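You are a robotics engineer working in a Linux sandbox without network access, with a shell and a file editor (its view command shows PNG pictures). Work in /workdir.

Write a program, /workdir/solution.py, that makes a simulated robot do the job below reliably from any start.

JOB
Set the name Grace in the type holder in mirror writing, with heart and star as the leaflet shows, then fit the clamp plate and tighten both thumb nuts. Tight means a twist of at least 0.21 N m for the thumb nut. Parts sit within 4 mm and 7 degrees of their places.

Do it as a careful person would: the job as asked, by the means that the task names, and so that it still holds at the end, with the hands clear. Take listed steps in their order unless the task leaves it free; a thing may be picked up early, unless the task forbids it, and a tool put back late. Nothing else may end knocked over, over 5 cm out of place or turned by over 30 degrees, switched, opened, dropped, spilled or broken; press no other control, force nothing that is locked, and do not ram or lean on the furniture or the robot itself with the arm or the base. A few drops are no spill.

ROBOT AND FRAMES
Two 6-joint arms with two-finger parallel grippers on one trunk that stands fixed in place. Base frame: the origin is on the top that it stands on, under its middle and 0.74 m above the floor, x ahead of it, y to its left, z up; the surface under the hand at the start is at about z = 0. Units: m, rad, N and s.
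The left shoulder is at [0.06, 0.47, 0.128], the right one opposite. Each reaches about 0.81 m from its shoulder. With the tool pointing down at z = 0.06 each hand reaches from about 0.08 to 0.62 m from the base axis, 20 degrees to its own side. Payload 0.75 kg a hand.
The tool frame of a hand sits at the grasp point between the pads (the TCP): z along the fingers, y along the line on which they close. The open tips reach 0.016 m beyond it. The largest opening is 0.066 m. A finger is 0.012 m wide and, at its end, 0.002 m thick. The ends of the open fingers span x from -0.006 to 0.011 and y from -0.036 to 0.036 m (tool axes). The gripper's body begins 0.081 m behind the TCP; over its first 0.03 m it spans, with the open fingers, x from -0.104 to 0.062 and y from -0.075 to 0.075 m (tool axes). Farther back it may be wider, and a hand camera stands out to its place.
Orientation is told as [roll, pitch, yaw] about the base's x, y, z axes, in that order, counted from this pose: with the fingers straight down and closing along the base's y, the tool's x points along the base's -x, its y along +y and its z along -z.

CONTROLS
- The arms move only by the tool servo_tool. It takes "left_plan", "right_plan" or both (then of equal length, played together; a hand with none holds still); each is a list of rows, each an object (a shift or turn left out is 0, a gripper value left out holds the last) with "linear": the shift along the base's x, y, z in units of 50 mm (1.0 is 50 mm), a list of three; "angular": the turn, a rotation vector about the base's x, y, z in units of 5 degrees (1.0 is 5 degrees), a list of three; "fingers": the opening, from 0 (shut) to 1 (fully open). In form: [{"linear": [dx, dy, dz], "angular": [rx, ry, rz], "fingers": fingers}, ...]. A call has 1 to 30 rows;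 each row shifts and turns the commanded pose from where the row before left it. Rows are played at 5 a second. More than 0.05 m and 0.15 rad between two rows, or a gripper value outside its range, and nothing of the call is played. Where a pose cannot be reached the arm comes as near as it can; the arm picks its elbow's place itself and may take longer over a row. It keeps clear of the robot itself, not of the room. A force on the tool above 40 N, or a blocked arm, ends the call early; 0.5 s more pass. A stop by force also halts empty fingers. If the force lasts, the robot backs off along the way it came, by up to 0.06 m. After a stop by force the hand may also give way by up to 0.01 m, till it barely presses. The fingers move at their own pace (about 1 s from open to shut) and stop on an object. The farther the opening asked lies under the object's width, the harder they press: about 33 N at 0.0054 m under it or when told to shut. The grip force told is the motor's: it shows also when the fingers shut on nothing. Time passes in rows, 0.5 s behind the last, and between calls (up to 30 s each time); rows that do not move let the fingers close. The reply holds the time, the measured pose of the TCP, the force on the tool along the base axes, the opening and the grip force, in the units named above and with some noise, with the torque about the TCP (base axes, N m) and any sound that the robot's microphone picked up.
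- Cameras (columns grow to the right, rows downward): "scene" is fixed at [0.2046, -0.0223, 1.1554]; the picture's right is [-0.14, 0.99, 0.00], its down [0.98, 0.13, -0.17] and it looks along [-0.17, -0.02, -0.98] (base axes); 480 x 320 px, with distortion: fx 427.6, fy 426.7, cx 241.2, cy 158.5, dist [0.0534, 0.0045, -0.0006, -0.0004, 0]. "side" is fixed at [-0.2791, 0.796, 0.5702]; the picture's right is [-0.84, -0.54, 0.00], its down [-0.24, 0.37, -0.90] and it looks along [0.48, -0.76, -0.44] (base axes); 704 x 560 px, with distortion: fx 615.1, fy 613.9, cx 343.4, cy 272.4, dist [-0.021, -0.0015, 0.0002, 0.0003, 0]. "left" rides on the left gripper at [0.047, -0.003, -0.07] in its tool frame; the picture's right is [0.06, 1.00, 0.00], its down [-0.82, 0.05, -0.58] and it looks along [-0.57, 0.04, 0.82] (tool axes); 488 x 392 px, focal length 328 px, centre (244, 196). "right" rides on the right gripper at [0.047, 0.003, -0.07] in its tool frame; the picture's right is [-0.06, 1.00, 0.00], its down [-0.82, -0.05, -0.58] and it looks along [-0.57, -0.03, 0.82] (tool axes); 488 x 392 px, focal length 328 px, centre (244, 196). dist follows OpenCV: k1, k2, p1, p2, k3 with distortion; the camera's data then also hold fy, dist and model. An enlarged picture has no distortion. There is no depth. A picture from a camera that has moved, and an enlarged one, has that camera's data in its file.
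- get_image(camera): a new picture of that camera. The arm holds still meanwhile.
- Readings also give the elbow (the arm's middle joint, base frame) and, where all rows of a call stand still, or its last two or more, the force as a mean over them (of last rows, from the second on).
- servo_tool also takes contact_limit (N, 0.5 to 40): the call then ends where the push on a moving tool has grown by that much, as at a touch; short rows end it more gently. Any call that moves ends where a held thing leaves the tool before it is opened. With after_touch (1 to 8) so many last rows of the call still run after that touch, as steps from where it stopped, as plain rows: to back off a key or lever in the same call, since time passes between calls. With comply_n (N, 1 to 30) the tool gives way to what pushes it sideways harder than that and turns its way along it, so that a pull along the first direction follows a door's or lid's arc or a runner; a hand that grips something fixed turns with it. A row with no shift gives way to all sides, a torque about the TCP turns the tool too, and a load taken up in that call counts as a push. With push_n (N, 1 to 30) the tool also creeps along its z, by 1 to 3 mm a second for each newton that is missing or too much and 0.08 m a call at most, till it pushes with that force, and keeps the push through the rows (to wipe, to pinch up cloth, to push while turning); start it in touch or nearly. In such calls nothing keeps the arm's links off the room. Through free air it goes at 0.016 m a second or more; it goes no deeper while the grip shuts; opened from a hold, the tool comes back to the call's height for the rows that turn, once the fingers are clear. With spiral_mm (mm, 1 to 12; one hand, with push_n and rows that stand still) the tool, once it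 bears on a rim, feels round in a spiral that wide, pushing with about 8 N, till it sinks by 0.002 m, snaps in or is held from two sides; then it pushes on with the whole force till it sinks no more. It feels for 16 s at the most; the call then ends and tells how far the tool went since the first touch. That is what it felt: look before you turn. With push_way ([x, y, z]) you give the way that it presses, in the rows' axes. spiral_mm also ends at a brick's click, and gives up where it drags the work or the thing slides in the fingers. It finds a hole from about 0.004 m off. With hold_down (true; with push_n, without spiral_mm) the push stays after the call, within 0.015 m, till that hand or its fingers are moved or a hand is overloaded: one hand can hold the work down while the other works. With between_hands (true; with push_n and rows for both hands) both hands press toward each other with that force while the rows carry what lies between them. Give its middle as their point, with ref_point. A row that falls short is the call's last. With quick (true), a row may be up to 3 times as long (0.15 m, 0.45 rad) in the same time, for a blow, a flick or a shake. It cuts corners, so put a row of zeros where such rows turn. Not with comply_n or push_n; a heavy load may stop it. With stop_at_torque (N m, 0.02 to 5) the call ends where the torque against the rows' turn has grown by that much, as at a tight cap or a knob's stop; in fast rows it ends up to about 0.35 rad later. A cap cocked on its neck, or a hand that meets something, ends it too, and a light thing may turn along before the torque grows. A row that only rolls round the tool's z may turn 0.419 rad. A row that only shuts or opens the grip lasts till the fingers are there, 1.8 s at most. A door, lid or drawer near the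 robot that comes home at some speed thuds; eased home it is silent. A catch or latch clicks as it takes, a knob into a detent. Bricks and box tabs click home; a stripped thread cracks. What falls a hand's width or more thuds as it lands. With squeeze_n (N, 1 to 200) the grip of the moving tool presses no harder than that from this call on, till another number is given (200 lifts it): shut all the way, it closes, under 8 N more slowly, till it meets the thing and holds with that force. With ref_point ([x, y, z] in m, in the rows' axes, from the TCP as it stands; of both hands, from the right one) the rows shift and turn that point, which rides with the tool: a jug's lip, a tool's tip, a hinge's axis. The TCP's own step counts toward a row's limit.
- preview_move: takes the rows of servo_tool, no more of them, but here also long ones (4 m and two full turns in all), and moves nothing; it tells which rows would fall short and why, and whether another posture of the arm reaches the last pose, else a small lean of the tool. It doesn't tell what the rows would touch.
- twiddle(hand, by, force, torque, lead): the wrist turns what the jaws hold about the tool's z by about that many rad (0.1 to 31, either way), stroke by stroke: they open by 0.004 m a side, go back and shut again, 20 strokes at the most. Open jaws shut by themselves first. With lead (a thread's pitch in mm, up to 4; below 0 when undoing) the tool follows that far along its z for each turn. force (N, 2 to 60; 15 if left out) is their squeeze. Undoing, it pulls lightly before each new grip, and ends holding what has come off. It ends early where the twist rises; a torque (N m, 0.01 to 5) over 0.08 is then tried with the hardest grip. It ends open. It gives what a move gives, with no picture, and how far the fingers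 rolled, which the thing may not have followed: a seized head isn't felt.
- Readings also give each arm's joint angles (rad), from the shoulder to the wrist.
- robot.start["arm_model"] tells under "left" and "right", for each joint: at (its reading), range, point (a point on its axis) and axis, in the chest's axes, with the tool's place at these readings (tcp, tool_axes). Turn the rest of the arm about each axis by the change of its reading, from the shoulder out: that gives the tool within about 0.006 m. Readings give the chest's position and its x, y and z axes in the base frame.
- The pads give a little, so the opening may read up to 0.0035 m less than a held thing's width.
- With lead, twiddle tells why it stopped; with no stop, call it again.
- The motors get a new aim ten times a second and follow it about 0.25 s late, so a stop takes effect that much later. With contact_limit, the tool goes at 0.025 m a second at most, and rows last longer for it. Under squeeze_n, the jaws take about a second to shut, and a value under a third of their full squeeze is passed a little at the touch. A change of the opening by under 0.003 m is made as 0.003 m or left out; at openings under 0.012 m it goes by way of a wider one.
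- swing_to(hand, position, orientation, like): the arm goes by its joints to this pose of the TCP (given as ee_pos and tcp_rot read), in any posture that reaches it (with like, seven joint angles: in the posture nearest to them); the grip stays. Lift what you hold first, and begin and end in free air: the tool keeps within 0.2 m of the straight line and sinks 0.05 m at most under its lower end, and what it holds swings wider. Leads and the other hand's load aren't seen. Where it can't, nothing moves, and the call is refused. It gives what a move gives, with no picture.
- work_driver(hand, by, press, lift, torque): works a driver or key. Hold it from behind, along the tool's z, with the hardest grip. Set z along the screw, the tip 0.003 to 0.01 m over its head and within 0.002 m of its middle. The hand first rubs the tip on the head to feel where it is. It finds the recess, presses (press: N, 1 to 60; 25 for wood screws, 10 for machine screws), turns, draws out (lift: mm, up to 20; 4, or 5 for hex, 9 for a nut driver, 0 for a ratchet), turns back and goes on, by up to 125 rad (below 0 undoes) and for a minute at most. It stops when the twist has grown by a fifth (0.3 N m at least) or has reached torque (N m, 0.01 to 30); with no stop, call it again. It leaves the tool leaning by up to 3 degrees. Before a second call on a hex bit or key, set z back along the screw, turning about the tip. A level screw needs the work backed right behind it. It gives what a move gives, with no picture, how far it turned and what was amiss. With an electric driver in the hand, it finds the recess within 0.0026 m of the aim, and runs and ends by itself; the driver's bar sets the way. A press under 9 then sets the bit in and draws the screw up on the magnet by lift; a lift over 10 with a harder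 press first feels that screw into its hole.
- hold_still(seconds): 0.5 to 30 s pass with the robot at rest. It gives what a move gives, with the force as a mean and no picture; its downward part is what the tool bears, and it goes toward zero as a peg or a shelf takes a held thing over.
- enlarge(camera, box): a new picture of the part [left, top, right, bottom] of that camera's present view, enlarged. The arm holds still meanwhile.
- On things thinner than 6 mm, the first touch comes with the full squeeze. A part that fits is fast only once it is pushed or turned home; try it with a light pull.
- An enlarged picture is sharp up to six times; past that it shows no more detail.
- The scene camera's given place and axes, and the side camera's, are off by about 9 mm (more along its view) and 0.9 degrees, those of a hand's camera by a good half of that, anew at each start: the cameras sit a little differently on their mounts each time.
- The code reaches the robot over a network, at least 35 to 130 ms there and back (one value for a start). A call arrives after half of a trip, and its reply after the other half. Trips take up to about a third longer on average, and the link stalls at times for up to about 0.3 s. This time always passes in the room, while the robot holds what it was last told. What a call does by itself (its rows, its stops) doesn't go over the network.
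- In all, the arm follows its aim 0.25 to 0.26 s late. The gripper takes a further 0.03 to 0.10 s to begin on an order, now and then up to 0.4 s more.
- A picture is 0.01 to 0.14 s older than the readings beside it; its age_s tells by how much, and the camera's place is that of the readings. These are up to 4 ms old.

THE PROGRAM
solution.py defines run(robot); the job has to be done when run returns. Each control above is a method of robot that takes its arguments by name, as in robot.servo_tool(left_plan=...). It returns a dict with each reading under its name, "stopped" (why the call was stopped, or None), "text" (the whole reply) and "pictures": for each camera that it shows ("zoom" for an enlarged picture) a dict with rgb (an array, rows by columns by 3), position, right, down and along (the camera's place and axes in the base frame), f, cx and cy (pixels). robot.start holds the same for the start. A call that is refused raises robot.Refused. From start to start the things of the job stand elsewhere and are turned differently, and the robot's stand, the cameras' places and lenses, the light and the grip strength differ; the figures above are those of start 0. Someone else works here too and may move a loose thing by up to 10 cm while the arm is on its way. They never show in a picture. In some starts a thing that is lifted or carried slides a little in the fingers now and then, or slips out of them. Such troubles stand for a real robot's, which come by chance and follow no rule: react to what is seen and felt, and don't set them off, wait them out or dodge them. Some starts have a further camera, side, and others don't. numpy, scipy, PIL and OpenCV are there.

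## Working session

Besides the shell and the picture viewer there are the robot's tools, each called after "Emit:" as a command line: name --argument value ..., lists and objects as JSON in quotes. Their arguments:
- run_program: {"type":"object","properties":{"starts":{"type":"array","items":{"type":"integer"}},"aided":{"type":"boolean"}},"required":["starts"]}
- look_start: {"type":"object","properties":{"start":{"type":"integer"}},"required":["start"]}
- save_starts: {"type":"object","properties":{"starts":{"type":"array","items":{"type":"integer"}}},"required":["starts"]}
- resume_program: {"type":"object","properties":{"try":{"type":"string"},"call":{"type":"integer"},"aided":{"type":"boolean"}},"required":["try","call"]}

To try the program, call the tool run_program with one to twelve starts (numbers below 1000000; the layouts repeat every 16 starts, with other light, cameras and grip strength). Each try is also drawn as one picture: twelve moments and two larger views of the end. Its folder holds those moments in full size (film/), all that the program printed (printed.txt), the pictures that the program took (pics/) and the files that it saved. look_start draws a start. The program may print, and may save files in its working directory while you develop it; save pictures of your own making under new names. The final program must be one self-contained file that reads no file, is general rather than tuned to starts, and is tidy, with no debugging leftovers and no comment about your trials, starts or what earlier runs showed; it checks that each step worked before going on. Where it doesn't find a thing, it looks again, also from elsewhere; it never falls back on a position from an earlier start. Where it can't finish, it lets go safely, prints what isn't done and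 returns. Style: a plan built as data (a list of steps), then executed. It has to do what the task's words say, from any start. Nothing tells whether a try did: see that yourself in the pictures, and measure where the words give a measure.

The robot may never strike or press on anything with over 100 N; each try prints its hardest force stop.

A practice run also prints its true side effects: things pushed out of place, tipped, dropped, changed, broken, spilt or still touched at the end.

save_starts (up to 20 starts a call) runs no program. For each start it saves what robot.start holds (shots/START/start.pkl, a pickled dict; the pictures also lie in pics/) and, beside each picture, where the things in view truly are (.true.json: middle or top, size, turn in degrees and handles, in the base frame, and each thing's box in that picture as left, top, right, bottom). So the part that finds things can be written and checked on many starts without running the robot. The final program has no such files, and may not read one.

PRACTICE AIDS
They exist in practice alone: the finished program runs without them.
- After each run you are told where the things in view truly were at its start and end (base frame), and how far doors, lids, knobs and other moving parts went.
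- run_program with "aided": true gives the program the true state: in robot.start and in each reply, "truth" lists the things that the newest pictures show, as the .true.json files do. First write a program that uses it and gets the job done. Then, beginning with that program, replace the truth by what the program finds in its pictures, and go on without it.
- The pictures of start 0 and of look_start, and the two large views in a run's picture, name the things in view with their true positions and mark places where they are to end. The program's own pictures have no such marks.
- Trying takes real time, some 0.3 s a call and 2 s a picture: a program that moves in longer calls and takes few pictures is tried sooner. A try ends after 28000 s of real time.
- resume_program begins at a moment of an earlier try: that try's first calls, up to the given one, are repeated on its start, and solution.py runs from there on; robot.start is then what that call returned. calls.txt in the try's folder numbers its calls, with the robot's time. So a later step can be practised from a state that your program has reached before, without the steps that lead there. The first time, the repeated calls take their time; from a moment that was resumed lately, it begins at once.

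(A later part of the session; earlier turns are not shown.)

```bash
cd /workdir; cat src/60_arm.py; cat dev/tail.py; cat build.sh
```

```text
# ------------------------------------------------------------------ the arms

DOWN = frame(np.diag([-1.0, 1.0, -1.0]))
JOINTS = [0, 1, 3, 4, 5, 6]
FRICTION_LAG, SMALLEST_TURN = np.array([2.7, 19, 5.5, 2.2, 3.5, 2]) * 1e-3, 1.5e-3
MOST_SAG = 0.08
LOCAL_ERROR = spread(1, 0.3)
FULL_OPENING = 66 * MM
FAST, SLOW = 28 * MM, 6 * MM
REACH = 0.56


class Trouble(Exception):
    """A step did not work as meant."""


class Arm:
    """An arm with its gripper and camera. Poses given to it are true ones, as far as the map knows them.
    `command` is the pose that the robot was last told, `sag` how far the joints come to rest short of it."""

    def __init__(self, robot, world, side):
        self.robot, self.world, self.side = robot, world, side
        model, chest = robot.start["arm_model"][side], np.array(robot.start["chest position"])
        self.zero = np.array(model["at"])[JOINTS]
        self.pivots, self.axes = np.array(model["point"])[JOINTS] + chest, unit(np.array(model["axis"])[JOINTS])
        self.rest = frame(squared(model["tool_axes"]), model["tcp"] + chest)
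        self.shoulder = self.pivots[1] * (1, 1, 0)
        offsets, reach = np.diag((np.array([2, 1.5, 1.5, 3, 2.5, 2.5]) * DEG) ** 2), self.chain(self.zero)[1][:3]
        world.enter((side, "joints"), np.linalg.inv(np.linalg.inv(offsets) + reach.T @ reach / (5 * MM) ** 2))
        world.enter((side, "tool"), spread(3, 0.3))
        world.enter((side, "local"), LOCAL_ERROR)
        self.note(robot.start)
        self.command = level(self.reading[:3, 3], yaw_of(self.reading @ DOWN)) @ DOWN
        self.aim, self.sag = self.angles, self.solve(self.command, self.angles, true=False) - self.angles
        self.told_mount = invert(self.reading) @ View(robot.start["pictures"][side]).told
        self.mount = self.told_mount
        self.load, self.hold = None, np.eye(4)

    def chain(self, angles):
        """The tool's pose at these joint angles, and its Jacobian."""
        turns = Rotation.from_rotvec(self.axes * (angles - self.zero)[:, None]).as_matrix()
        pose, axes, pivots = np.eye(4), [], []
        for turn, axis, pivot in zip(turns, self.axes, self.pivots):
            axes.append(pose[:3, :3] @ axis)
            pivots.append(apply(pose, pivot))
            pose = pose @ frame(turn, pivot - turn @ pivot)
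        pose = pose @ self.rest
        return pose, np.c_[np.cross(axes, pose[:3, 3] - pivots), axes].T

    def lever(self, pose, jacobian):
        return {"joints": jacobian, "tool": np.kron(np.eye(2), pose[:3, :3]), "local": np.eye(6)}

    def solve(self, pose, angles, true=True):
        """The joint readings, near the given ones, at which the tool has this true (or read) pose."""
        for _ in range(30):
            reading, jacobian = self.chain(angles)
            miss = gap(moved(reading, true * self.world.error_of(self.side, self.lever(reading, jacobian))), pose)
            step = np.linalg.solve(jacobian.T @ jacobian + 1e-6 * np.eye(6), jacobian.T @ miss)
            angles = angles + step * 0.3 / max(0.3, abs(step).max())
            if abs(step).max() < 1e-4:
                break
        return angles

    def note(self, reply):
        turn = Rotation.from_euler("xyz", reply[self.side + "_tcp_rot"]).as_matrix()
        self.reading = frame(turn, reply[self.side + "_ee_pos"]) @ DOWN
        self.angles = self.solve(self.reading, np.array(reply[self.side + "_joint angles"])[JOINTS], true=False)
        self.opening = reply[self.side + "_gripper_width"]
        self.torque = -self.reading[:3, 2] @ reply[self.side + "_ft_torque"]

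    @property
    def pose(self):
        return moved(self.reading, self.world.error_of(self.side, self.lever(*self.chain(self.angles))))

    @property
    def wrist(self):
        """The point of the wrist's axis that lies beside the tool's origin, in the tool's frame."""
        return shift(*-self.world.errors[self.world.slots[self.side, "tool"]][:2])

    def doubt(self, name, pose):
        """How far off a thing would seem to be, as a standard deviation, with the tool at this pose."""
        reading, jacobian = self.chain(self.solve(pose, self.angles))
        sight = Sight(None, self.side, reading, self.lever(reading, jacobian), self.mount)
        return math.sqrt(np.diag(self.world.expect(name, sight)[1])[:3].max())

    def polar(self, pose):
        """Radius, bearing and height about the shoulder's axis, and the tool's turn relative to that bearing."""
        x, y, z = pose[:3, 3] - self.shoulder
        bearing = math.atan2(y, x)
        return np.r_[math.hypot(x, y), bearing, z, untwist(spin(Z, -bearing) @ pose @ DOWN)[3:]]

    def from_polar(self, polar):
        return level(self.shoulder, polar[1]) @ twist(np.r_[polar[0], 0, polar[2:]]) @ DOWN

    def path(self, poses, pace):
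        """The pose for each row of a move through these poses, sweeping round the shoulder."""
        path = [self.pose]
        for pose in poses:
            start, end = self.polar(path[-1]), self.polar(pose)
            turn = np.linalg.norm(end[3:] - start[3:] + Z * (end[1] - start[1]))
            count = max(1, math.ceil(np.linalg.norm(gap(path[-1], pose)[:3]) / pace), math.ceil(turn / 0.12))
            path += [self.from_polar(polar) for polar in np.linspace(start, end, count + 1)[1:]]
        return path[1:]

    def reaches(self, *poses):
        """Whether the arm can go through these poses with something to spare."""
        if self.polar(poses[-1] @ shift(z=-0.1))[0] > REACH:
            return False
        angles, readings = self.angles, []
        for pose in self.path(poses, 80 * MM):
            angles = self.solve(pose, angles)
            readings.append(self.chain(angles + self.sag)[0])
        readings = [self.command] + readings[::-math.ceil(len(readings) / 30)][::-1]
        rows = [row_of(gap(*pair)) for pair in zip(readings, readings[1:])]
        try:
            return "every row is in reach" in self.robot.preview_move(**{self.side + "_plan": rows})["text"]
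        except self.robot.Refused:
            return False

    def move(self, *poses, pace=FAST, opening=None, touching=False):
        """Go through the poses. Each joint is led by its lag, given time to arrive and then left slack.
        Raises Trouble if the robot ends the move early."""
        before, self.aim, commands, heading = self.reading, self.angles, [], np.zeros(6)
        for pose in self.path(poses, pace):
            last, self.aim = self.aim, self.solve(pose, self.aim)
            change = np.clip((self.aim - last) / SMALLEST_TURN, -1, 1)
            heading = np.where(change * heading > 0, np.clip(heading + change, -1, 1), change)
            commands.append(self.aim + FRICTION_LAG * heading)
        stopped = self.play(self.rows(commands + [commands[-1]] * (2 if pace > SLOW else 1) + [self.aim], opening))
        way, miss = gap(before, self.reading), gap(self.chain(self.aim)[0], self.reading)
        kept = math.exp(-np.linalg.norm(way[:3]) / 0.4 - np.linalg.norm(way[3:]) / 3 - 0.05 * touching)
        self.world.fade((self.side, "local"), kept, LOCAL_ERROR)
        if stopped:
            raise Trouble(f"the {self.side} arm was stopped: {stopped}")
        if not touching:
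            astray = np.linalg.norm(miss[:3]) > 4 * MM or np.linalg.norm(miss[3:]) > 0.7 * DEG
            self.sag = np.clip(self.sag + (self.aim - self.angles) * (1 if astray else 0.5), -MOST_SAG, MOST_SAG)

    def roll(self, angle, **options):
        """Turn the wrist alone, about the tool's z."""
        halves = [self.aim + np.eye(6)[5] * angle * part for part in (0.5, 1)]
        self.aim = halves[1]
        if self.play(self.rows(halves, turn=0.44 if "quick" in options else 0.148), **options):
            self.aim = np.r_[halves[1][:5], self.angles[5]]

    def grip(self, opening):
        self.play([row_of(np.zeros(6), opening)])

    def rows(self, commands, opening=None, turn=0.148):
        """The rows that take the joints through these angles."""
        rows = []
        for angles in commands:
            step = gap(self.command, self.chain(angles + self.sag)[0])
            parts = math.ceil(max(np.linalg.norm(step[:3]) / 0.048, np.linalg.norm(step[3:]) / turn, 1))
            rows += [row_of(step / parts, opening)] * parts
            self.command = moved(self.command, step)
        return rows

    def play(self, rows, **options):
        """Gives the reason if the robot ends the rows early. It then goes on from where the arm is."""
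        for first in range(0, len(rows), 30):
            reply = self.robot.servo_tool(**{self.side + "_plan": rows[first:first + 30]}, **options)
            self.note(reply)
            if reply["stopped"] or "out of reach" in reply["text"]:
                self.aim, self.command = self.angles, self.chain(self.angles + self.sag / 2)[0]
            if reply["stopped"]:
                return reply["stopped"]
        return None

    def look(self):
        view = View(self.robot.get_image(camera=self.side)["pictures"][self.side])
        self.reading = view.told @ invert(self.told_mount)
        self.angles = self.solve(self.reading, self.angles, true=False)
        for body in finger_bodies(self.opening):
            view.blank(apply(invert(self.mount), body))
        return Sight(view, self.side, self.reading, self.lever(*self.chain(self.angles)), self.mount)

    def calibrate(self):
        """Find how the camera sits on the hand from the outline of the fingers. Tells whether that worked."""
        view, fingers = View(self.robot.get_image(camera=self.side)["pictures"][self.side]), finger_shape(self.opening)
        told = invert(self.told_mount)
        found = max((fit(fingers, view, told, spread(6, 0.35), reach=7 * MM, start=shift(x * MM, y * MM) @ told)
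                     for x in (-6, 0, 6) for y in (-6, 0, 6)), key=lambda found: found.count)
        self.mount = invert(found.pose)
        return found.share > 0.8


def row_of(step, opening=None):
    row = {"linear": (step[:3] / 0.05).tolist(), "angular": (step[3:] / (5 * DEG)).tolist()}
    return row if opening is None else {**row, "fingers": min(1.0, opening / FULL_OPENING)}


# ---- dev only
import pickle as _pickle, time as _time, traceback as _tb, base64 as _b64, zlib as _z
np.set_printoptions(precision=2, suppress=True, linewidth=200)
def mmdeg(v): return np.r_[v[:3]*1e3, np.degrees(v[3:])]
class _Log:
    def __init__(s, robot):
        s.r=robot; s.log=[('start',{},s.strip(robot.start))]; s.start=robot.start; s.Refused=robot.Refused; s.notes=[]; s.last=robot.start; s.lines=[]; s.base=globals().get('BASE',0)
    def strip(s, r):
        d=dict(r); d['pictures']={c:{k:v for k,v in p.items() if k!='rgb'} for c,p in r.get('pictures',{}).items()}; return d
    def __getattr__(s, name):
        def f(**k):
            try: r=getattr(s.r,name)(**k)
            except s.Refused as e:
                s.log.append((name,k,{'refused':str(e)})); s.say('REFUSED',name,e); raise
            s.log.append((name,k,s.strip(r)))
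            if 'time' in r: s.last=r
            if r.get('stopped') or name=='twiddle' or 'sound' in r.get('text',''): s.say('  !',name,r.get('stopped'),[l for l in r['text'].split('\n') if 'sound' in l or 'rolled' in l])
            return r
        return f
    def say(s,*a): s.lines.append('%d t%.0f '%(len(s.log)-1,s.last.get('time',0))+' '.join(str(x) for x in a))
    def save(s): _pickle.dump((s.log,s.notes),open('log.pkl','wb')); open('trace.txt','w').write('\n'.join(s.lines)+'\n')
_locate=locate
def locate(shape,view,guess,doubt,screens=()):
    t=_time.process_time(); f=_locate(shape,view,guess,doubt,screens)
    nm=lambda sh:next(k for k,v in {**TYPES,**{k:v for k,v in globals().items() if isinstance(v,Shape)}}.items() if v is sh)
    LOG.notes.append(dict(kind='fit',call=len(LOG.log)-1,shape=nm(shape),guess=guess,doubt=doubt,fit=tuple(f),screens=[(nm(a),b) for a,b in screens],clear=cv2.imencode('.png',view.clear)[1],cpu=_time.process_time()-t))
    return f
def _trace(cls,name,show):
    f=getattr(cls,name)
    def g(self,*a,**k):
        r=f(self,*a,**k); LOG.say(' ',name,*show(self,r,*a)); return r
    setattr(cls,name,g)
def _fits(): return ' '.join('%s%.2f'%(n['shape'][:2],n['fit'][1]) for n in LOG.notes if n['kind']=='fit' and n['call']==len(LOG.log)-1)
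_trace(Hands,'go',lambda s,r,arm,anchor,goal,marks:(arm.side[0],anchor,(goal[:3,3]*1e3).round(1),'miss',mmdeg(r).round(1),'F',LOG.last.get(arm.side+'_ft_force'),_fits()))
_trace(Hands,'pick',lambda s,r,arm,name,*a:(arm.side,name,r,mmdeg(untwist(DOWN@arm.hold)).round(1),arm.opening))
_trace(Hands,'put_down',lambda s,r,arm:(arm.side,))
_trace(Hands,'take_in',lambda s,r,chart,sight:(sorted(s.known),'room %.3f'%s.room,' '.join('%s%.2f'%(r[1][:2],r[0]) for r in sorted(getattr(chart,'readings',[]),key=lambda r:-r[0])[:11])))
_trace(Job,'stroke',lambda s,r,name,t:(name,r,'tool',mmdeg(s.world.errors[s.world.slots['right','tool']]).round(2),'sag',(s.right.sag*1e3).round()))
_trace(Job,'hover',lambda s,r,*a:(_fits(),'rowX',np.array([s.in_holder(n)[0,3]*1e3 for n in s.placed if n in ROW]).round(1)))
_trace(Job,'check',lambda s,r,name,goal,*a:(name,mmdeg(gap(goal,s.in_holder(name))).round(1),_fits()))
_trace(Arm,'roll',lambda s,r,a:(round(a/DEG),'T',round(s.torque,2),'F',LOG.last['right_ft_force'],'pos',(s.reading[:3,3]*1e3).round(1),np.degrees(s.reading[:2,2]).round(1),s.opening))
_print=print
def print(*a): LOG.say('##',*a); _print(LOG.lines[-1][:220])
def _state(job): return dict(world=job.world.__dict__,arms=[{k:v for k,v in a.__dict__.items() if k not in('robot','world')} for a in job.arms],job={k:v for k,v in job.__dict__.items() if k not in('robot','world','arms','left','right')})
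_attempt=attempt
def attempt(job,words,action,name):
    LOG.say('STEP',words); LOG.notes.append(dict(kind='state',call=len(LOG.log)-1+LOG.base,step=words,state=_pickle.dumps(_state(job))))
    r=_attempt(job,words,action,name); LOG.save(); return r
if 'STATE' in globals():
    def _init(job,robot):
        S=_pickle.loads(_z.decompress(_b64.b64decode(STATE))); job.robot=robot; job.world=Map(); job.world.__dict__.update(S['world']); job.__dict__.update(S['job'])
        job.arms=job.left,job.right=[Arm.__new__(Arm) for _ in range(2)]
        for a,d in zip(job.arms,S['arms']): a.__dict__.update(d,robot=robot,world=job.world)
    Job.__init__=_init; PLAN=PLAN[([p[0] for p in PLAN]+['clear the hands']).index(STEP):]
if 'UNTIL' in globals(): PLAN=PLAN[:[p[0] for p in PLAN].index(UNTIL)+1]
_run=run
def run(robot):
    global LOG
    LOG=_Log(robot)
    try: _run(LOG)
    except Exception: _print(_tb.format_exc())
    finally:
        LOG.save(); _print('calls',len(LOG.log),'time',LOG.last['time'],'cpu',round(_time.process_time(),1))
#!/bin/sh
# ./build.sh            final program;  ./build.sh dev [extra files]   with logging
cd /workdir
if [ "$1" = dev ]; then shift; cat src/*.py "$@" dev/tail.py > solution.py; else cat src/*.py > solution.py; fi
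python3 -m py_compile solution.py && wc -l solution.py
```

```bash
cd /workdir; cat src/10_geometry.py src/20_shapes.py src/30_vision.py
```

```text
import math
from collections import namedtuple

import cv2
import numpy as np
from scipy.linalg import block_diag
from scipy.spatial.transform import Rotation

MM = 1e-3
DEG = math.pi / 180
X, Y, Z = np.eye(3)


# ------------------------------------------------------------------ poses (4 x 4 matrices)

def frame(turn=np.eye(3), place=(0, 0, 0)):
    pose = np.eye(4)
    pose[:3, :3], pose[:3, 3] = turn, place
    return pose


def shift(x=0.0, y=0.0, z=0.0):
    return frame(place=(x, y, z))


def spin(axis, angle):
    return frame(Rotation.from_rotvec(np.multiply(axis, angle)).as_matrix())


def level(place, yaw):
    """The pose of something that stands upright."""
    return shift(*place) @ spin(Z, yaw)


def twist(step):
    """The pose made of a shift and a rotation vector."""
    return frame(Rotation.from_rotvec(step[3:]).as_matrix(), step[:3])


def untwist(pose):
    return np.r_[pose[:3, 3], Rotation.from_matrix(pose[:3, :3]).as_rotvec()]


def invert(pose):
    return frame(pose[:3, :3].T, -pose[:3, :3].T @ pose[:3, 3])


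def apply(pose, points):
    return np.asarray(points) @ pose[:3, :3].T + pose[:3, 3]


def gap(start, end):
    """Shift and rotation vector from one pose to another, along the outer axes."""
    return np.r_[end[:3, 3] - start[:3, 3], Rotation.from_matrix(end[:3, :3] @ start[:3, :3].T).as_rotvec()]


def moved(pose, step):
    """The pose after a shift and a turn along the outer axes."""
    return frame(Rotation.from_rotvec(step[3:]).as_matrix() @ pose[:3, :3], pose[:3, 3] + step[:3])


def squared(axes):
    """The rotation matrix nearest to these three axes."""
    u, _, v = np.linalg.svd(np.transpose(axes))
    return u @ v


def yaw_of(pose):
    return math.atan2(pose[1, 0], pose[0, 0])


def tilt_of(pose):
    return math.acos(np.clip(pose[2, 2], -1, 1))


def unit(vectors):
    return vectors / (np.linalg.norm(vectors, axis=-1, keepdims=True) + 1e-12)


def spread(xyz, rpy):
    """The covariance of a pose, from standard deviations in millimetres and degrees."""
    return np.diag(np.r_[np.multiply(xyz, MM) * np.ones(3), np.multiply(rpy, DEG) * np.ones(3)] ** 2)


# ------------------------------------------------------------------ edge models

# An edge is a row of sample points. Each holds its place, the normals of the two faces that meet there, the mix
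# of colours that rises across it toward the second normal (zero: any change), and whether it shows only as outline.
ANY, DARK, BRIGHT = np.zeros(3), np.ones(3) / 1.7, -np.ones(3) / 1.7
BRASS, INLAY = np.array([0, 0, 1.0]), np.array([0.8, 0.6, 0])


def edge(start, end, first, second, tone, outline, pitch):
    count = max(1, round(math.dist(start, end) / pitch))
    places = np.linspace(start, end, 2 * count + 1)[1::2]
    return np.c_[places, np.tile(np.r_[first, second, tone, outline], (count, 1))]


def sides_of(polygon):
    """Ends and outward normal of each side of a counter-clockwise polygon."""
    for a, b in zip(polygon, np.roll(polygon, -1, axis=0)):
        yield a, b, unit(np.array([b[1] - a[1], a[0] - b[0], 0]))


def rim(polygon, z, tone, pitch, outline=False, face=Z):
    return np.vstack([edge((*a, z), (*b, z), face, out, tone, outline, pitch) for a, b, out in sides_of(polygon)])


def uprights(polygon, low, high, tone, pitch):
    sides = list(sides_of(polygon))
    return np.vstack([edge((*a, low), (*a, high), before[2], out, tone, True, pitch)
                      for before, (a, _, out) in zip(np.roll(np.array(sides, object), 1, axis=0), sides)])


def prism(polygon, low, high, tone, pitch):
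    """The outline of an upright prism."""
    return np.vstack([rim(polygon, high, tone, pitch, True), rim(polygon, low, tone, pitch, True, -Z),
                      uprights(polygon, low, high, tone, pitch)])


def oblong(length, width):
    return np.array([(-1, -1), (1, -1), (1, 1), (-1, 1)]) * (length / 2, width / 2)


def ring(radius, x=0.0, corners=24):
    angles = np.arange(corners) * 2 * math.pi / corners
    return np.c_[x + radius * np.cos(angles), radius * np.sin(angles)]


def block(length, width, low, high, x=0.0, y=0.0):
    return np.array([(x - length / 2, y - width / 2, low), (x + length / 2, y + width / 2, high)])


def walls(outer, inner, low, high):
    """Four blocks round an oblong opening."""
    end, side = (outer[0] - inner[0]) / 2, (outer[1] - inner[1]) / 2
    return ([block(end, outer[1], low, high, x=s * (inner[0] + end) / 2) for s in (-1, 1)]
            + [block(outer[0], side, low, high, y=s * (inner[1] + side) / 2) for s in (-1, 1)])


def screened(points, eye, blocks):
    """Which points lie behind one of the blocks, seen from the eye."""
    if not len(blocks):
        return np.zeros(len(points), bool)
    ray = eye - points
    ray = np.where(abs(ray) < 1e-9, 1e-9, ray)[:, None]
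    low, high = (blocks[:, 0] + 0.15 * MM - points[:, None]) / ray, (blocks[:, 1] - 0.15 * MM - points[:, None]) / ray
    enter, leave = np.minimum(low, high).max(2), np.maximum(low, high).min(2)
    return ((enter < leave) & (leave > 0) & (enter < 1)).any(1)


class Shape:
    """A thing's edges and solid blocks in its own frame; `top` is the level at which it is searched for."""

    def __init__(self, edges, blocks=(), top=0.0, grain=MM):
        table = np.vstack(edges)
        self.points, self.first, self.second, self.tone = (table[:, i:i + 3] for i in (0, 3, 6, 9))
        self.outline = table[:, 12] > 0
        self.ways = unit(np.cross(self.first, self.second))
        self.blocks, self.top, self.grain = np.array(blocks), top, grain
        self.radius = np.linalg.norm(self.points[:, :2], axis=1).max()

    def visible(self, eye):
        """The indices of the edge points that show from the eye."""
        ray = eye - self.points
        one, two = (self.first * ray).sum(1) > 0, (self.second * ray).sum(1) > 0
        index = np.flatnonzero(np.where(self.outline, one != two, one | two))
        return index[~screened(self.points[index], eye, self.blocks)]


# ------------------------------------------------------------------ pictures

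Fit = namedtuple("Fit", "pose share count information")


class View:
    """One picture as a pinhole camera. Poses given to it are in that camera's frame."""

    def __init__(self, shot):
        self.rgb, self.focal = shot["rgb"], shot["f"]
        self.centre = np.array([shot["cx"], shot["cy"]]) - 0.5
        if "dist" in shot:
            lens = [np.array([[shot["f"], 0, self.centre[0]], [0, f, self.centre[1]], [0, 0, 1]])
                    for f in (shot["fy"], shot["f"])]
            self.rgb = cv2.undistort(self.rgb, lens[0], np.array(shot["dist"], float), None, lens[1])
        self.told = frame(squared([shot["right"], shot["down"], shot["along"]]), shot["position"])
        self.image = cv2.GaussianBlur(self.rgb.astype(np.float32), (0, 0), 0.8)
        self.clear = np.zeros(self.rgb.shape[:2], np.uint8)
        self.clear[3:-3, 3:-3] = 1

    def project(self, points):
        return points[..., :2] / np.maximum(points[..., 2:], 5 * MM) * self.focal + self.centre

    def blank(self, points):
        """Leave out the part of the picture that a convex body covers."""
        hull = cv2.convexHull(np.clip(self.project(points), -2e4, 2e4).astype(np.int32))
        cv2.fillConvexPoly(self.clear, hull, 0)
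        cv2.polylines(self.clear, [hull], True, 0, 7)

    def sample(self, pixels, layer=None):
        pixels = np.clip(pixels, -9, 9999).astype(np.float32)
        return cv2.remap(self.image if layer is None else layer, pixels[..., 0], pixels[..., 1], cv2.INTER_LINEAR)

    def shows(self, pixels):
        cells = np.clip(np.round(pixels), 0, np.array(self.clear.shape[::-1]) - 1).astype(int)
        return self.clear[cells[..., 1], cells[..., 0]] > 0

    def trace(self, shape, pose, screens=()):
        """Index, pixel and outward normal of each edge point of the shape that this picture should show."""
        eye = invert(pose)[:3, 3]
        index = shape.visible(eye)
        points = apply(pose, shape.points[index])
        keep = self.shows(self.project(points))
        for other, place in screens:
            keep &= ~screened(apply(invert(place), points), invert(place)[:3, 3], other.blocks)
        index, points = index[keep], points[keep]
        across = np.cross(shape.points[index] - eye, shape.ways[index])
        across *= np.sign((across * shape.second[index]).sum(1))[:, None]
        return index, self.project(points), unit((across @ pose[:3, :3].T)[:, :2])

    def edges_near(self, pixels, normals, tones, reach):
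        """How far along each normal the clearest edge lies, and its strength."""
        steps = np.arange(-reach - 1, reach + 1.1, 0.5)
        line = pixels[:, None] + normals[:, None] * steps[:, None]
        aside = normals[:, None, ::-1] * (1.5, -1.5)
        colours = sum(self.sample(line + k * aside) for k in (-1, 0, 1)) / 3
        rise = colours[:, 2:] - colours[:, :-2]
        strength = np.where(tones.any(1)[:, None], np.einsum("ijk,ik->ij", rise, tones), np.linalg.norm(rise, axis=2))
        strength = strength / (colours.mean((1, 2))[:, None] + 40) * self.shows(line[:, 1:-1])
        before, peak, after = strength[:, :-2], strength[:, 1:-1], strength[:, 2:]
        merit = np.sqrt(np.maximum(peak, 0)) * (peak >= before) * (peak >= after)
        best = np.arange(len(pixels)), (merit * np.exp(-0.5 * (steps[2:-2] / reach) ** 2)).argmax(1)
        bend = np.minimum(before[best] - 2 * peak[best] + after[best], -1e-9)
        return steps[2:-2][best[1]] + np.clip((before[best] - after[best]) / bend / 4, -0.5, 0.5), merit[best] ** 2

    def flatten(self, plane, size, grain):
        """The picture as it lies on the xy plane of a frame, and where it is clear."""
        corner = plane @ shift(*(1 - np.array(size)) / 2 * grain)
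        rays = np.c_[corner[:3, :2] * grain, corner[:3, 3]]
        onto = np.r_[self.focal * rays[:2] + np.outer(self.centre, rays[2]), rays[2:]]
        ahead = np.add.outer(rays[2, 1] * np.arange(size[1]), rays[2, 0] * np.arange(size[0])) > -rays[2, 2]
        blur = 0.4 * grain * self.focal / np.linalg.norm(plane[:3, 3])
        image = cv2.GaussianBlur(self.image, (0, 0), blur) if blur > 0.7 else self.image
        return (cv2.warpPerspective(image, onto, size, flags=cv2.WARP_INVERSE_MAP | cv2.INTER_LINEAR),
                (cv2.warpPerspective(self.clear, onto, size, flags=cv2.WARP_INVERSE_MAP) > 0) & ahead)


FAINTEST_EDGE = 0.018


def fit(shape, view, guess, doubt, screens=(), reach=1.5 * MM, start=None):
    """Lay the shape's edges on those of the picture. `doubt` is the guess's covariance along the shape's own axes;
    `screens` are (shape, pose) pairs of things that may stand in front; `reach` is how far off the start may be."""
    pose, firmness = guess if start is None else start, np.linalg.inv(doubt)
    for stage in (1, 0.6, 0.35, 0.2, 0.1, 0):
        index, pixels, normals = view.trace(shape, pose, screens)
        if len(index) < 12:
            return Fit(guess, 0.0, 0, np.zeros((6, 6)))
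        own = shape.points[index]
        span = np.clip(stage * reach * view.focal / np.median(apply(pose, own)[:, 2]), 2, 30)
        offset, strength = view.edges_near(pixels, normals, shape.tone[index], round(span))
        lines = (normals * (pixels - view.centre)).sum(1) + offset
        weight = (strength > FAINTEST_EDGE) * np.minimum(strength / (4 * FAINTEST_EDGE), 1)
        for narrowing in (1, 0.6, 0.4, 0.3):
            points = apply(pose, own)
            along = (normals * points[:, :2]).sum(1) * view.focal / points[:, 2]
            slope = np.c_[normals * view.focal, -along] / points[:, 2:] @ pose[:3, :3]
            slope, miss = np.c_[slope, np.cross(own, slope)], lines - along
            trust = weight / (1 + (miss / (narrowing * span)) ** 2) ** 2 * min(1, 100 / len(own)) / (span / 2) ** 2
            information = slope.T * trust @ slope
            pull = slope.T @ (trust * miss) - firmness @ untwist(invert(guess) @ pose)
            pose = pose @ twist(np.linalg.solve(information + firmness, pull))
    count = int(((abs(miss) < 1) & (weight > 0)).sum())
    return Fit(pose, count / len(index), count, information)


def edge_maps(colours, clear):
    """Direction of the edges in a flattened picture: as rise of brightness, and doubled for edges of any kind."""
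    gx, gy = (cv2.Sobel(np.log(colours + 20), cv2.CV_32F, *order) / 8 for order in ((1, 0), (0, 1)))
    rise = np.dstack([gx.mean(2), gy.mean(2)])
    doubled = np.dstack([(gx * gx - gy * gy).mean(2), (2 * gx * gy).mean(2)])
    maps = np.dstack([rise / (np.linalg.norm(rise, axis=2, keepdims=True) + 0.04),
                      doubled / (np.linalg.norm(doubled, axis=2, keepdims=True) + 0.02 ** 2)])
    return maps * cv2.erode(clear.astype(np.uint8), np.ones((3, 3), np.uint8))[..., None]


def search(shape, view, guess, radius, variants, screens=(), keep=4):
    """The poses that match best when the variants of the guess slide over its plane by up to the radius."""
    plane = guess @ shift(z=shape.top)
    half = math.ceil(1.15 * shape.radius / shape.grain)
    slide = math.ceil(radius / shape.grain)
    maps = edge_maps(*view.flatten(plane, (2 * (half + slide) + 1,) * 2, shape.grain))
    eye, peaks = invert(plane)[:3, 3], []
    for pose in variants:
        index = shape.visible(invert(pose)[:3, 3])
        index = index[shape.points[index, 2] > shape.top - 0.3 * shape.radius]
        for other, place in screens:
            index = index[~screened(apply(invert(place) @ pose, shape.points[index]), invert(place)[:3, 3], other.blocks)]
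        onto = invert(plane) @ pose
        rays = apply(onto, shape.points[index]) - eye
        across = np.cross(rays, shape.ways[index] @ onto[:3, :3].T)
        nx, ny = unit(across[:, :2] * np.sign((across * (shape.second[index] @ onto[:3, :3].T)).sum(1))[:, None]).T
        sign = np.sign(shape.tone[index].sum(1))
        marks = np.c_[sign * nx, sign * ny, (sign == 0) * (nx * nx - ny * ny), (sign == 0) * 2 * nx * ny]
        cells = np.round((eye - rays * eye[2] / rays[:, 2:])[:, :2] / shape.grain).astype(int) + half
        inside = ((cells >= 0) & (cells <= 2 * half)).all(1)
        stencil = np.zeros((2 * half + 1, 2 * half + 1, 4), np.float32)
        np.add.at(stencil, (cells[inside, 1], cells[inside, 0]), marks[inside] / max(len(index), 1))
        scores = cv2.matchTemplate(maps, cv2.GaussianBlur(stencil, (0, 0), 0.7), cv2.TM_CCORR)
        for _ in range(2):
            _, score, _, cell = cv2.minMaxLoc(scores)
            peaks.append((score, plane @ shift(*(np.subtract(cell, slide) * shape.grain)) @ onto))
            cv2.circle(scores, cell, 4, -1, -1)
    return sorted(peaks, key=lambda peak: -peak[0])[:keep]


def variants_of(shape, guess, turn, roll, rise):
    """The guess turned about its z and its x, and moved along the line of sight, by up to these amounts."""
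    def steps(limit, step):
        count = math.ceil(limit / step - 0.5)
        return np.linspace(-limit, limit, 2 * count + 1) if count > 0 else [0.0]
    fineness = 2.2 * shape.grain / shape.radius
    top = apply(guess, shape.top * Z)
    return [shift(*(unit(top) * depth)) @ guess @ spin(Z, yaw) @ spin(X, tilt) for yaw in steps(turn, fineness)
            for tilt in steps(roll, 13 * DEG) for depth in steps(rise, 2 * fineness * np.linalg.norm(top))]


def locate(shape, view, guess, doubt, screens=()):
    """The best fit of the shape anywhere that the doubt about the guess allows."""
    sigma = np.sqrt(np.diag(doubt))
    radius, starts = 3 * np.linalg.norm(sigma[:3]) / 1.4, [guess]
    if radius > 2.5 * shape.grain:
        variants = variants_of(shape, guess, min(2.5 * sigma[5], math.pi), 2 * sigma[3], 2 * sigma[2])
        starts += [pose for _, pose in search(shape, view, guess, radius, variants, screens)]
    reach = min(radius, 2.5 * shape.grain)
    return max((fit(shape, view, guess, doubt, screens, reach, start) for start in starts), key=lambda found: found.count)
```

```bash
cd /workdir; cat src/40_parts.py | cut -c1-220; cat src/50_map.py src/70_survey.py
```

```text
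# ------------------------------------------------------------------ the parts

# Each type's face seen from above, in tenths of a millimetre: the outline, then its holes.
GLYPHS = {
    "A": "-16,82 -68,-67 -70,-69 -80,-72 -80,-81 -16,-82 -13,-79 -15,-72 -31,-69 -17,-30 -15,-28 37,-28 40,-29 "
         "52,-69 34,-72 34,-82 42,-82 80,-82 80,-72 69,-69 68,-66 16,81 / 10,54 13,51 33,-10 34,-14 -10,-14 "
         "-12,-12",
    "B": "66,82 -18,82 -36,77 -46,70 -51,64 -55,52 -55,33 -46,16 -30,6 -43,3 -58,-6 -65,-21 -66,-35 -64,-51 "
         "-59,-61 -49,-72 -36,-78 -16,-82 66,-80 66,-74 65,-71 50,-68 48,66 49,69 65,72 66,75 / 13,-2 15,-8 "
         "15,-65 11,-67 -17,-67 -25,-60 -30,-50 -32,-29 -29,-17 -24,-9 -13,-2 / -10,67 -1,68 14,68 15,14 13,12 "
         "-4,12 -11,14 -16,18 -20,26 -21,43 -19,59",
    "C": "-64,75 -67,71 -67,38 -65,35 -56,35 -54,59 -39,66 -17,69 0,66 12,60 21,50 28,33 30,17 31,-10 28,-31 "
         "21,-49 8,-62 -6,-68 -29,-68 -50,-61 -55,-56 -59,-32 -61,-30 -69,-31 -69,-71 -54,-76 -35,-80 -4,-82 "
         "21,-77 41,-67 59,-48 69,-20 69,9 66,27 62,41 53,56 37,71 10,81 -25,82",
    "E": "-54,81 -54,43 -52,40 -45,40 -41,65 -38,67 9,68 12,66 12,9 -22,9 -26,25 -35,26 -36,-24 -26,-24 -23,-7 "
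         "10,-6 12,-65 10,-68 -45,-67 -47,-64 -53,-36 -62,-36 -61,-80 -59,-82 61,-82 62,-78 62,-72 45,-69 "
         "45,67 62,72 62,80 60,82",
    "G": "-57,73 -57,70 -58,36 -48,36 -45,55 -42,59 -22,68 1,69 15,65 22,60 29,53 36,37 40,18 40,-11 35,-38 "
         "25,-56 13,-65 0,-68 -14,-68 -28,-64 -28,-22 -28,-19 -12,-16 -10,-14 -11,-7 -76,-6 -76,-16 -62,-19 "
         "-62,-71 -34,-79 5,-82 29,-78 50,-67 65,-49 73,-30 75,-14 76,3 73,26 68,41 59,57 40,73 17,81 0,82 "
         "-25,81",
    "K": "82,80 11,82 11,75 13,72 28,69 30,7 -33,68 -22,73 -22,81 -70,81 -70,72 -54,70 -15,31 -7,22 -69,-68 "
         "-82,-72 -82,-81 -35,-82 11,-13 18,-4 30,-15 29,-67 9,-72 9,-82 82,-82 82,-72 65,-69 64,-65 63,68 "
         "66,69 82,72",
    "R": "73,82 -6,82 -24,77 -39,68 -47,54 -50,40 -49,22 -42,3 -24,-10 -58,-69 -73,-72 -73,-81 -29,-82 5,-17 "
         "8,-13 21,-12 24,-14 24,-67 22,-69 7,-72 6,-80 9,-82 72,-82 72,-72 57,-69 56,67 58,69 72,72 / -8,65 "
         "3,68 22,68 24,66 24,3 21,1 -2,2 -10,7 -15,13 -18,29 -18,47 -15,58",
    "heart": "55,82 33,82 29,81 10,69 0,51 -2,53 -11,69 -30,82 -55,81 -71,69 -77,63 -85,38 -76,10 -57,-14 -12,-59 "
             "0,-79 13,-57 56,-15 77,9 85,39 77,65",
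    "star": "-89,20 -87,17 -40,-21 -56,-83 0,-50 55,-82 56,-79 41,-21 89,18 25,25 1,81 -2,78 -25,25",
}
TYPE_FOOT, TYPE_BODY, TYPE_SHOULDER, TYPE_NECK, TYPE_HEIGHT = np.multiply((26, 20.8, 7, 21.2, 23), MM)
HOLDER_SIZE, HOLDER_LEVEL = (231 * MM, 48.4 * MM), 26 * MM
SLOT_SIZE, SLOT_DEPTH = (127 * MM, 27.5 * MM), 8 * MM
STUD_OFFSET, STUD_RADIUS, STUD_HEIGHT = 97.5 * MM, 3 * MM, 16 * MM
PLATE_SIZE, PLATE_WINDOW, PLATE_HEIGHT = (230.7 * MM, 43.7 * MM), (129.6 * MM, 22.7 * MM), 5 * MM
NUT_RADIUS, NUT_HUB, NUT_HEIGHT = 14 * MM, 5 * MM, 16 * MM
CASE_SIZE, CASE_FLOOR = (190 * MM, 170 * MM), 5 * MM
FINGER_TIP, FINGER_MIDDLE = 16.75 * MM, 2.9 * MM


def type_shape(glyph):
    """Origin under the foot, x along the row, y toward the top of the letter."""
    loops = [np.array([corner.split(",") for corner in loop.split()], float) * MM / 10 for loop in glyph.split("/")]
    width = np.ptp(loops[0][:, 0]) + 2.6 * MM
    foot, body = oblong(width, TYPE_FOOT), oblong(width, TYPE_BODY)
    feet = prism(foot, 0, TYPE_SHOULDER, BRASS, MM)
    edges = [rim(loop, TYPE_HEIGHT, -BRASS, MM) for loop in loops]
    edges += [rim(oblong(width - 1.2 * MM, TYPE_BODY - 1.2 * MM), TYPE_NECK, INLAY, MM),
              uprights(body, TYPE_SHOULDER, TYPE_NECK, BRASS, MM),
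              feet[(feet[:, 2] < TYPE_SHOULDER) | (abs(feet[:, 1]) > TYPE_BODY / 2)]]
    shape = Shape(edges, [block(width, TYPE_FOOT, 0, TYPE_SHOULDER), block(width, TYPE_BODY, 0, TYPE_NECK)],
                  TYPE_HEIGHT, 0.6 * MM)
    shape.width, shape.loops = width, loops
    return shape


def holder_shape():
    """Origin in the middle of the top face, x toward the handle."""
    edges = [rim(oblong(*HOLDER_SIZE), 0, ANY, 2 * MM), rim(oblong(*SLOT_SIZE)[::-1], 0, ANY, 1.5 * MM)]
    for x in (-STUD_OFFSET, STUD_OFFSET):
        edges.append(uprights(ring(STUD_RADIUS, x), MM, STUD_HEIGHT - MM, ANY, MM))
    return Shape(edges, walls(HOLDER_SIZE, SLOT_SIZE, -20 * MM, 0), 0, 1.5 * MM)


def plate_shape():
    """Origin in the middle of the lower face, x along its length."""
    sill = rim(oblong(*PLATE_WINDOW)[::-1], 0, DARK, 2 * MM, True, -Z)
    edges = [prism(oblong(*PLATE_SIZE), 0, PLATE_HEIGHT, DARK, 2 * MM), sill[abs(sill[:, 1]) < 10 * MM],
             rim(oblong(*PLATE_WINDOW)[::-1], PLATE_HEIGHT, ANY, 2 * MM)]
    edges += [rim(ring(3.7 * MM, x, 12)[::-1], PLATE_HEIGHT, ANY, 2 * MM) for x in (-STUD_OFFSET, STUD_OFFSET)]
    return Shape(edges, walls(PLATE_SIZE, PLATE_WINDOW, 0, PLATE_HEIGHT), PLATE_HEIGHT, 1.5 * MM)


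def nut_shape():
    """Origin under the hub."""
    chamfer = 0.7 * MM
    lobes, low, high = ring(1, corners=36) * np.tile([[NUT_RADIUS], [NUT_RADIUS - chamfer]], (18, 1)), NUT_HUB, NUT_HEIGHT
    edges = [rim(lobes, high - chamfer, DARK, MM, True), rim(lobes, low + chamfer, DARK, MM, True, -Z),
             uprights(ring(NUT_RADIUS - chamfer / 2), low + chamfer, high - chamfer, DARK, MM),
             rim(ring(3.3 * MM)[::-1], high, ANY, MM)]
    blocks = [block(26.6 * MM * math.cos(angle), 26.6 * MM * math.sin(angle), low, high) for angle in (0.3, 0.62, 0.95, 1.27)]
    return Shape(edges, blocks, high, 0.8 * MM)


def finger_shape(opening):
    """The outline of both fingers as their own camera sees it, in the tool's frame."""
    eye, edges = np.array([47, 0, -70]) * MM, []
    for side in (-1, 1):
        for start, end, outward, pitch in (((7, 0, 16.75), (-1, 0, 16.75), -side * Y, 0.5),
                                           ((-3, 0.25, 14.3), (-24.2, 6.15, -44), -side * Y, 2),
                                           ((8.5, 4.2, 12.4), (14.1, 15.9, -15), X + Z, 1.5)):
            a, b = (np.multiply(point, (MM, side * MM, MM)) + side * opening / 2 * Y for point in (start, end))
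            normal = unit(np.cross(b - a, eye - a))
            facing = np.cross(normal, unit(b - a))
            edges.append(edge(a, b, facing * np.sign(facing @ (eye - a)), normal * np.sign(normal @ outward),
                              DARK, False, pitch * MM))
    return Shape(edges)


def finger_bodies(opening):
    """Corners of the convex bodies that make up the fingers, in the tool's frame."""
    blade = [(7.9, 0, 17), (-2.1, 0, 17), (8.3, 3.8, 13.4), (-24, 6, -44), (18, 24, -34), (-24, 30, -44), (18, 6, -40)]
    root = [(x, y, z) for x in (-10, 23) for y in (5, 45) for z in (-37, -50)]
    return [np.multiply(body, (MM, side * MM, MM)) + side * opening / 2 * Y for side in (-1, 1) for body in (blade, root)]


TYPES = {name: type_shape(glyph) for name, glyph in GLYPHS.items()}
HOLDER, PLATE, NUT = holder_shape(), plate_shape(), nut_shape()


# ------------------------------------------------------------------ the map

# A picture, who took it, where its carrier was read to be, how that reading errs, and the camera's pose on it.
Sight = namedtuple("Sight", "view sensor reading lever mount")


class Map:
    """One Kalman filter over the poses of the things and the errors of the arms and cameras that see them."""

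    def __init__(self):
        self.slots, self.poses = {}, {}
        self.errors, self.covariance = np.zeros(0), np.zeros((0, 0))

    def enter(self, name, covariance):
        """Give an entry this uncertainty, untied from all the others."""
        if name not in self.slots:
            self.slots[name] = len(self.errors) + np.arange(len(covariance))
            self.errors = np.r_[self.errors, np.zeros(len(covariance))]
            self.covariance = block_diag(self.covariance, covariance)
        self.fade(name, 0, covariance)

    def fade(self, name, kept, covariance):
        slot = self.slots[name]
        self.errors[slot] *= kept
        self.covariance[slot] *= kept
        self.covariance[:, slot] *= kept
        self.covariance[np.ix_(slot, slot)] += (1 - kept ** 2) * covariance

    def loosen(self, name, covariance):
        self.covariance[np.ix_(self.slots[name], self.slots[name])] += covariance

    def put(self, name, pose, doubt):
        self.poses[name] = pose
        self.enter(name, doubt)

    def error_of(self, sensor, lever):
        """How far the truth lies from a reading. The lever holds a matrix for each entry that it depends on."""
        return sum(matrix @ self.errors[self.slots[sensor, part]] for part, matrix in lever.items())

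    def carrier(self, sight):
        return moved(sight.reading, self.error_of(sight.sensor, sight.lever))

    def camera(self, sight):
        return self.carrier(sight) @ sight.mount

    def expect(self, name, sight):
        """The thing's pose before the camera, its uncertainty, and how it depends on the entries."""
        pose, carrier = self.poses[name], self.carrier(sight)
        along = np.kron(np.eye(2), pose[:3, :3].T)
        along[:3, 3:] = pose[:3, :3].T @ np.cross(np.eye(3), carrier[:3, 3] - pose[:3, 3])
        slope = np.zeros((6, len(self.errors)))
        slope[:, self.slots[name]] = np.eye(6)
        for part, matrix in sight.lever.items():
            slope[:, self.slots[sight.sensor, part]] = -along @ matrix
        doubt = slope @ self.covariance @ slope.T + spread(0.1, 0.15)
        return invert(carrier @ sight.mount) @ pose, doubt, slope

    def sighted(self, name, sight, pose, doubt):
        """Enter a thing anew of which a picture shows only the direction and the yaw."""
        camera = self.camera(sight)
        ray = unit(apply(invert(pose), camera[:3, 3]))
        information = block_diag((np.eye(3) - np.outer(ray, ray)) / (2.5 * MM) ** 2, np.diag([0, 0, 1 / (2.5 * DEG) ** 2]))
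        self.put(name, pose, doubt + spread((200, 200, 0), (0, 0, 30)))
        self.learn(name, sight, Fit(invert(camera) @ pose, 1.0, 0, information))

    def learn(self, name, sight, found):
        """Take in a fit that was made with the expected pose and its uncertainty."""
        guess, doubt, slope = self.expect(name, sight)
        tie = self.covariance @ slope.T
        self.errors += tie @ np.linalg.solve(doubt, untwist(invert(guess) @ found.pose))
        self.covariance -= tie @ np.linalg.solve(np.eye(6) + found.information @ doubt, found.information) @ tie.T
        self.covariance = (self.covariance + self.covariance.T) / 2
        for thing in self.poses:
            self.poses[thing] = self.poses[thing] @ twist(self.errors[self.slots[thing]])
            self.errors[self.slots[thing]] = 0


# ------------------------------------------------------------------ finding things on the table

CHART, CHART_SIZE = shift(0.2, 0, 24 * MM), (280, 420)
COARSE, FINE = 3 * MM, 0.75 * MM

# How things look from above: each area has its colour, its outline and the outline of what is left out of it.
SKETCHES = {
    "holder": [("red", oblong(70 * MM, 14 * MM) + (195 * MM, 0), None),
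               ("teal", oblong(250 * MM, 68 * MM), oblong(*HOLDER_SIZE))],
    "plate": [("blue", oblong(*PLATE_SIZE), oblong(*PLATE_WINDOW)),
              ("not blue", oblong(120 * MM, 12 * MM), None),
              ("not blue", oblong(250 * MM, 62 * MM), oblong(*PLATE_SIZE))],
    "nut": [("black", ring(12 * MM), None), ("ground", ring(25 * MM), ring(18 * MM)),
            ("not black", ring(22 * MM), ring(17 * MM))],
    "type": [("not ground", ring(9 * MM), None), ("ground", ring(31 * MM), ring(23 * MM))],
}


def enlargements(robot, camera, whole, pose):
    """Enlarged pictures that together show what the whole view, from this pose, holds of the working area."""
    size = np.array(whole.clear.shape[::-1])
    count = math.ceil(np.clip(pose[2, 3] / whole.focal / FINE, 3, 5))
    x, y = np.meshgrid(*(np.linspace(-0.47, 0.47, 24) * cells * COARSE for cells in CHART_SIZE))
    pixels = whole.project(apply(invert(pose) @ CHART, np.dstack([x, y, 0 * x]).reshape(-1, 3)))
    for tile in np.unique(pixels[whole.shows(pixels)] * count // size, axis=0):
        corners = np.clip(np.array([tile, tile + 1]) * size / count + [[-2], [2]], 0, size)
        yield View(robot.enlarge(camera=camera, box=corners.round().astype(int).ravel().tolist())["pictures"]["zoom"])


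def paint(size, grain, outer, inner=None):
    """A square mask of the area between two outlines."""
    mask = np.zeros((size, size), np.uint8)
    for outline, value in ((outer, 255), (inner, 0)):
        if outline is not None:
            cv2.fillPoly(mask, [np.round((outline / grain + (size - 1) / 2) * 16).astype(np.int32)], value, shift=4)
    return mask.astype(np.float32) / 255


def face_of(name):
    """A type's top as a small picture: the bright glyph on its dark ground, with a grey margin."""
    outline, *holes = TYPES[name].loops
    ground, glyph = (paint(192, FINE / 6, shape) for shape in (oblong(TYPES[name].width - MM, TYPE_BODY - MM), outline))
    face = 0.45 * (1 - ground) + glyph - sum(paint(192, FINE / 6, hole) for hole in holes)
    return cv2.GaussianBlur(cv2.resize(face, (32, 32), interpolation=cv2.INTER_AREA), (0, 0), 0.7)


class Chart:
    """Pictures taken from one camera pose, laid flat on the table, with a map for each kind of colour."""

    def __init__(self, views, camera):
        self.eye, size = camera[:3, 3], tuple(round(cells * COARSE / FINE) for cells in CHART_SIZE)
        self.image = np.zeros((*size[::-1], 3), np.float32)
        for view in views:
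            image, clear = view.flatten(invert(camera) @ CHART, size, FINE)
            self.image[clear] = image[clear]
        logs = np.log(cv2.resize(self.image, CHART_SIZE, interpolation=cv2.INTER_AREA) + 8)
        colours = np.dstack([logs[..., 0] - logs[..., 1], logs[..., 2] - logs[..., 1], logs.mean(2)])
        self.places = self.place_of(np.dstack(np.meshgrid(*map(np.arange, CHART_SIZE))))
        shown = colours[..., 2] > math.log(9)
        middle = colours[shown & (self.places[..., 0] < 0.35)]
        red, blue, light = np.moveaxis(colours - np.median(middle[middle[:, 2] >= np.median(middle[:, 2])], axis=0), 2, 0)
        kinds = {"table": (abs(red) < 0.06) & (blue > -0.08) & (blue < 0.045) & (light > -0.75),
                 "wood": (red > 0.09) & (red < 0.3) & (blue < -0.08) & (blue > -0.36) & (light > -0.9),
                 "red": (red > 0.45) & (blue > -0.15), "teal": (red < -0.16) & (blue < -0.9 * red),
                 "blue": (blue - red > 0.3) & (blue > 0.2) & (blue > -0.9 * red),
                 "black": (light < -0.85) & (blue > -0.03)}
        kinds["ground"] = kinds["table"] | kinds["wood"]
        kinds.update({"not " + kind: ~mask for kind, mask in kinds.items()})
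        self.kinds = {kind: (mask & shown).astype(np.float32) for kind, mask in kinds.items()}

    @staticmethod
    def place_of(cells):
        flat = (np.asarray(cells) - (np.array(CHART_SIZE) - 1) / 2) * COARSE
        return apply(CHART, np.insert(flat, 2, 0, axis=-1))

    def share(self, kind, outer, inner, yaw=0.0):
        """For each cell, how much of this area round it has this kind of colour."""
        turned = [None if outline is None else outline @ spin(Z, -yaw)[:2, :2] for outline in (outer, inner)]
        mask = paint(2 * math.ceil(abs(turned[0]).max() / COARSE) + 1, COARSE, *turned)
        return cv2.filter2D(self.kinds[kind], -1, mask / mask.sum(), borderType=cv2.BORDER_CONSTANT)

    def matches(self, sketch, yaws, least, most):
        """Cell and yaw of the best matches with a sketch."""
        scores = np.array([np.prod([self.share(*area, yaw) for area in SKETCHES[sketch]], axis=0) for yaw in yaws])
        best = scores.max(0)
        for _ in range(most):
            _, score, _, (column, row) = cv2.minMaxLoc(best)
            if score < least:
                return
            cv2.circle(best, (column, row), 8, 0, -1)
            yield np.array([column, row]), yaws[scores[:, row, column].argmax()]

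    def stand(self, cell, yaw, floor, height):
        """The pose of a thing whose top, at this height over its floor, shows in this cell."""
        ray = self.place_of(cell) - self.eye
        return level(self.eye + ray * (floor + height - self.eye[2]) / ray[2] - height * Z, yaw)

    def floor_at(self, cell):
        column, row = np.round(cell).astype(int)
        return CASE_FLOOR * (self.share("wood", ring(28 * MM), ring(18 * MM))[row, column] > 0.4)

    def holders(self):
        return [self.stand(*match, HOLDER_LEVEL, -10 * MM) for match in self.matches("holder", np.arange(180) * 2 * DEG, 0.2, 1)]

    def plates(self):
        return [self.stand(*match, 8 * MM, PLATE_HEIGHT) for match in self.matches("plate", np.arange(90) * 2 * DEG, 0.35, 1)]

    def nuts(self):
        return [self.stand(cell, 90 * DEG, self.floor_at(cell), NUT_HEIGHT - 3 * MM)
                for cell, _ in self.matches("nut", [0.0], 0.52, 2)]

    def types(self):
        """The pose of each type, told from the others by its glyph."""
        faces, bright, readings = {name: face_of(name) for name in TYPES}, self.image[..., :2].sum(2), []
        for cell, _ in self.matches("type", [0.0], 0.35, 24):
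            tries = []
            for yaw in np.arange(72) * 5 * DEG:
                turn = spin(Z, yaw)[:2, :2]
                corner = (cell + 0.5) * COARSE / FINE - 0.5 - turn @ (31.5, 31.5)
                patch = cv2.warpAffine(bright, np.c_[turn, corner], (64, 64), flags=cv2.WARP_INVERSE_MAP | cv2.INTER_LINEAR)
                for name, face in faces.items():
                    _, score, _, at = cv2.minMaxLoc(cv2.matchTemplate(patch, face, cv2.TM_CCOEFF_NORMED))
                    tries.append((score, name, yaw, cell + turn @ np.subtract(at, 16) * FINE / COARSE))
            readings.append(max(tries, key=lambda entry: entry[0]))
        self.readings = readings
        return {name: self.stand(cell, yaw, self.floor_at(cell), TYPE_HEIGHT)
                for score, name, yaw, cell in sorted(readings, key=lambda entry: entry[0]) if score > 0.7}

    def free_spot(self, shoulders):
        """The place on the bare table with most room that both arms reach well, and that room."""
        bare = cv2.medianBlur(self.kinds["table"].astype(np.uint8), 3)
        room = np.minimum(cv2.distanceTransform(bare, cv2.DIST_L2, 5) * COARSE,
                          np.linalg.norm(self.places[..., :2], axis=2) - 0.1)
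        stretch = np.max([np.linalg.norm(self.places - shoulder, axis=2) for shoulder in shoulders], axis=0)
        merit = np.minimum(room, 65 * MM) - 0.1 * stretch - (stretch > REACH - 10 * MM) - (self.places[..., 0] < 0.1)
        row, column = np.unravel_index(merit.argmax(), merit.shape)
        return self.stand((column, row), -90 * DEG, 0, 0), room[row, column]
```

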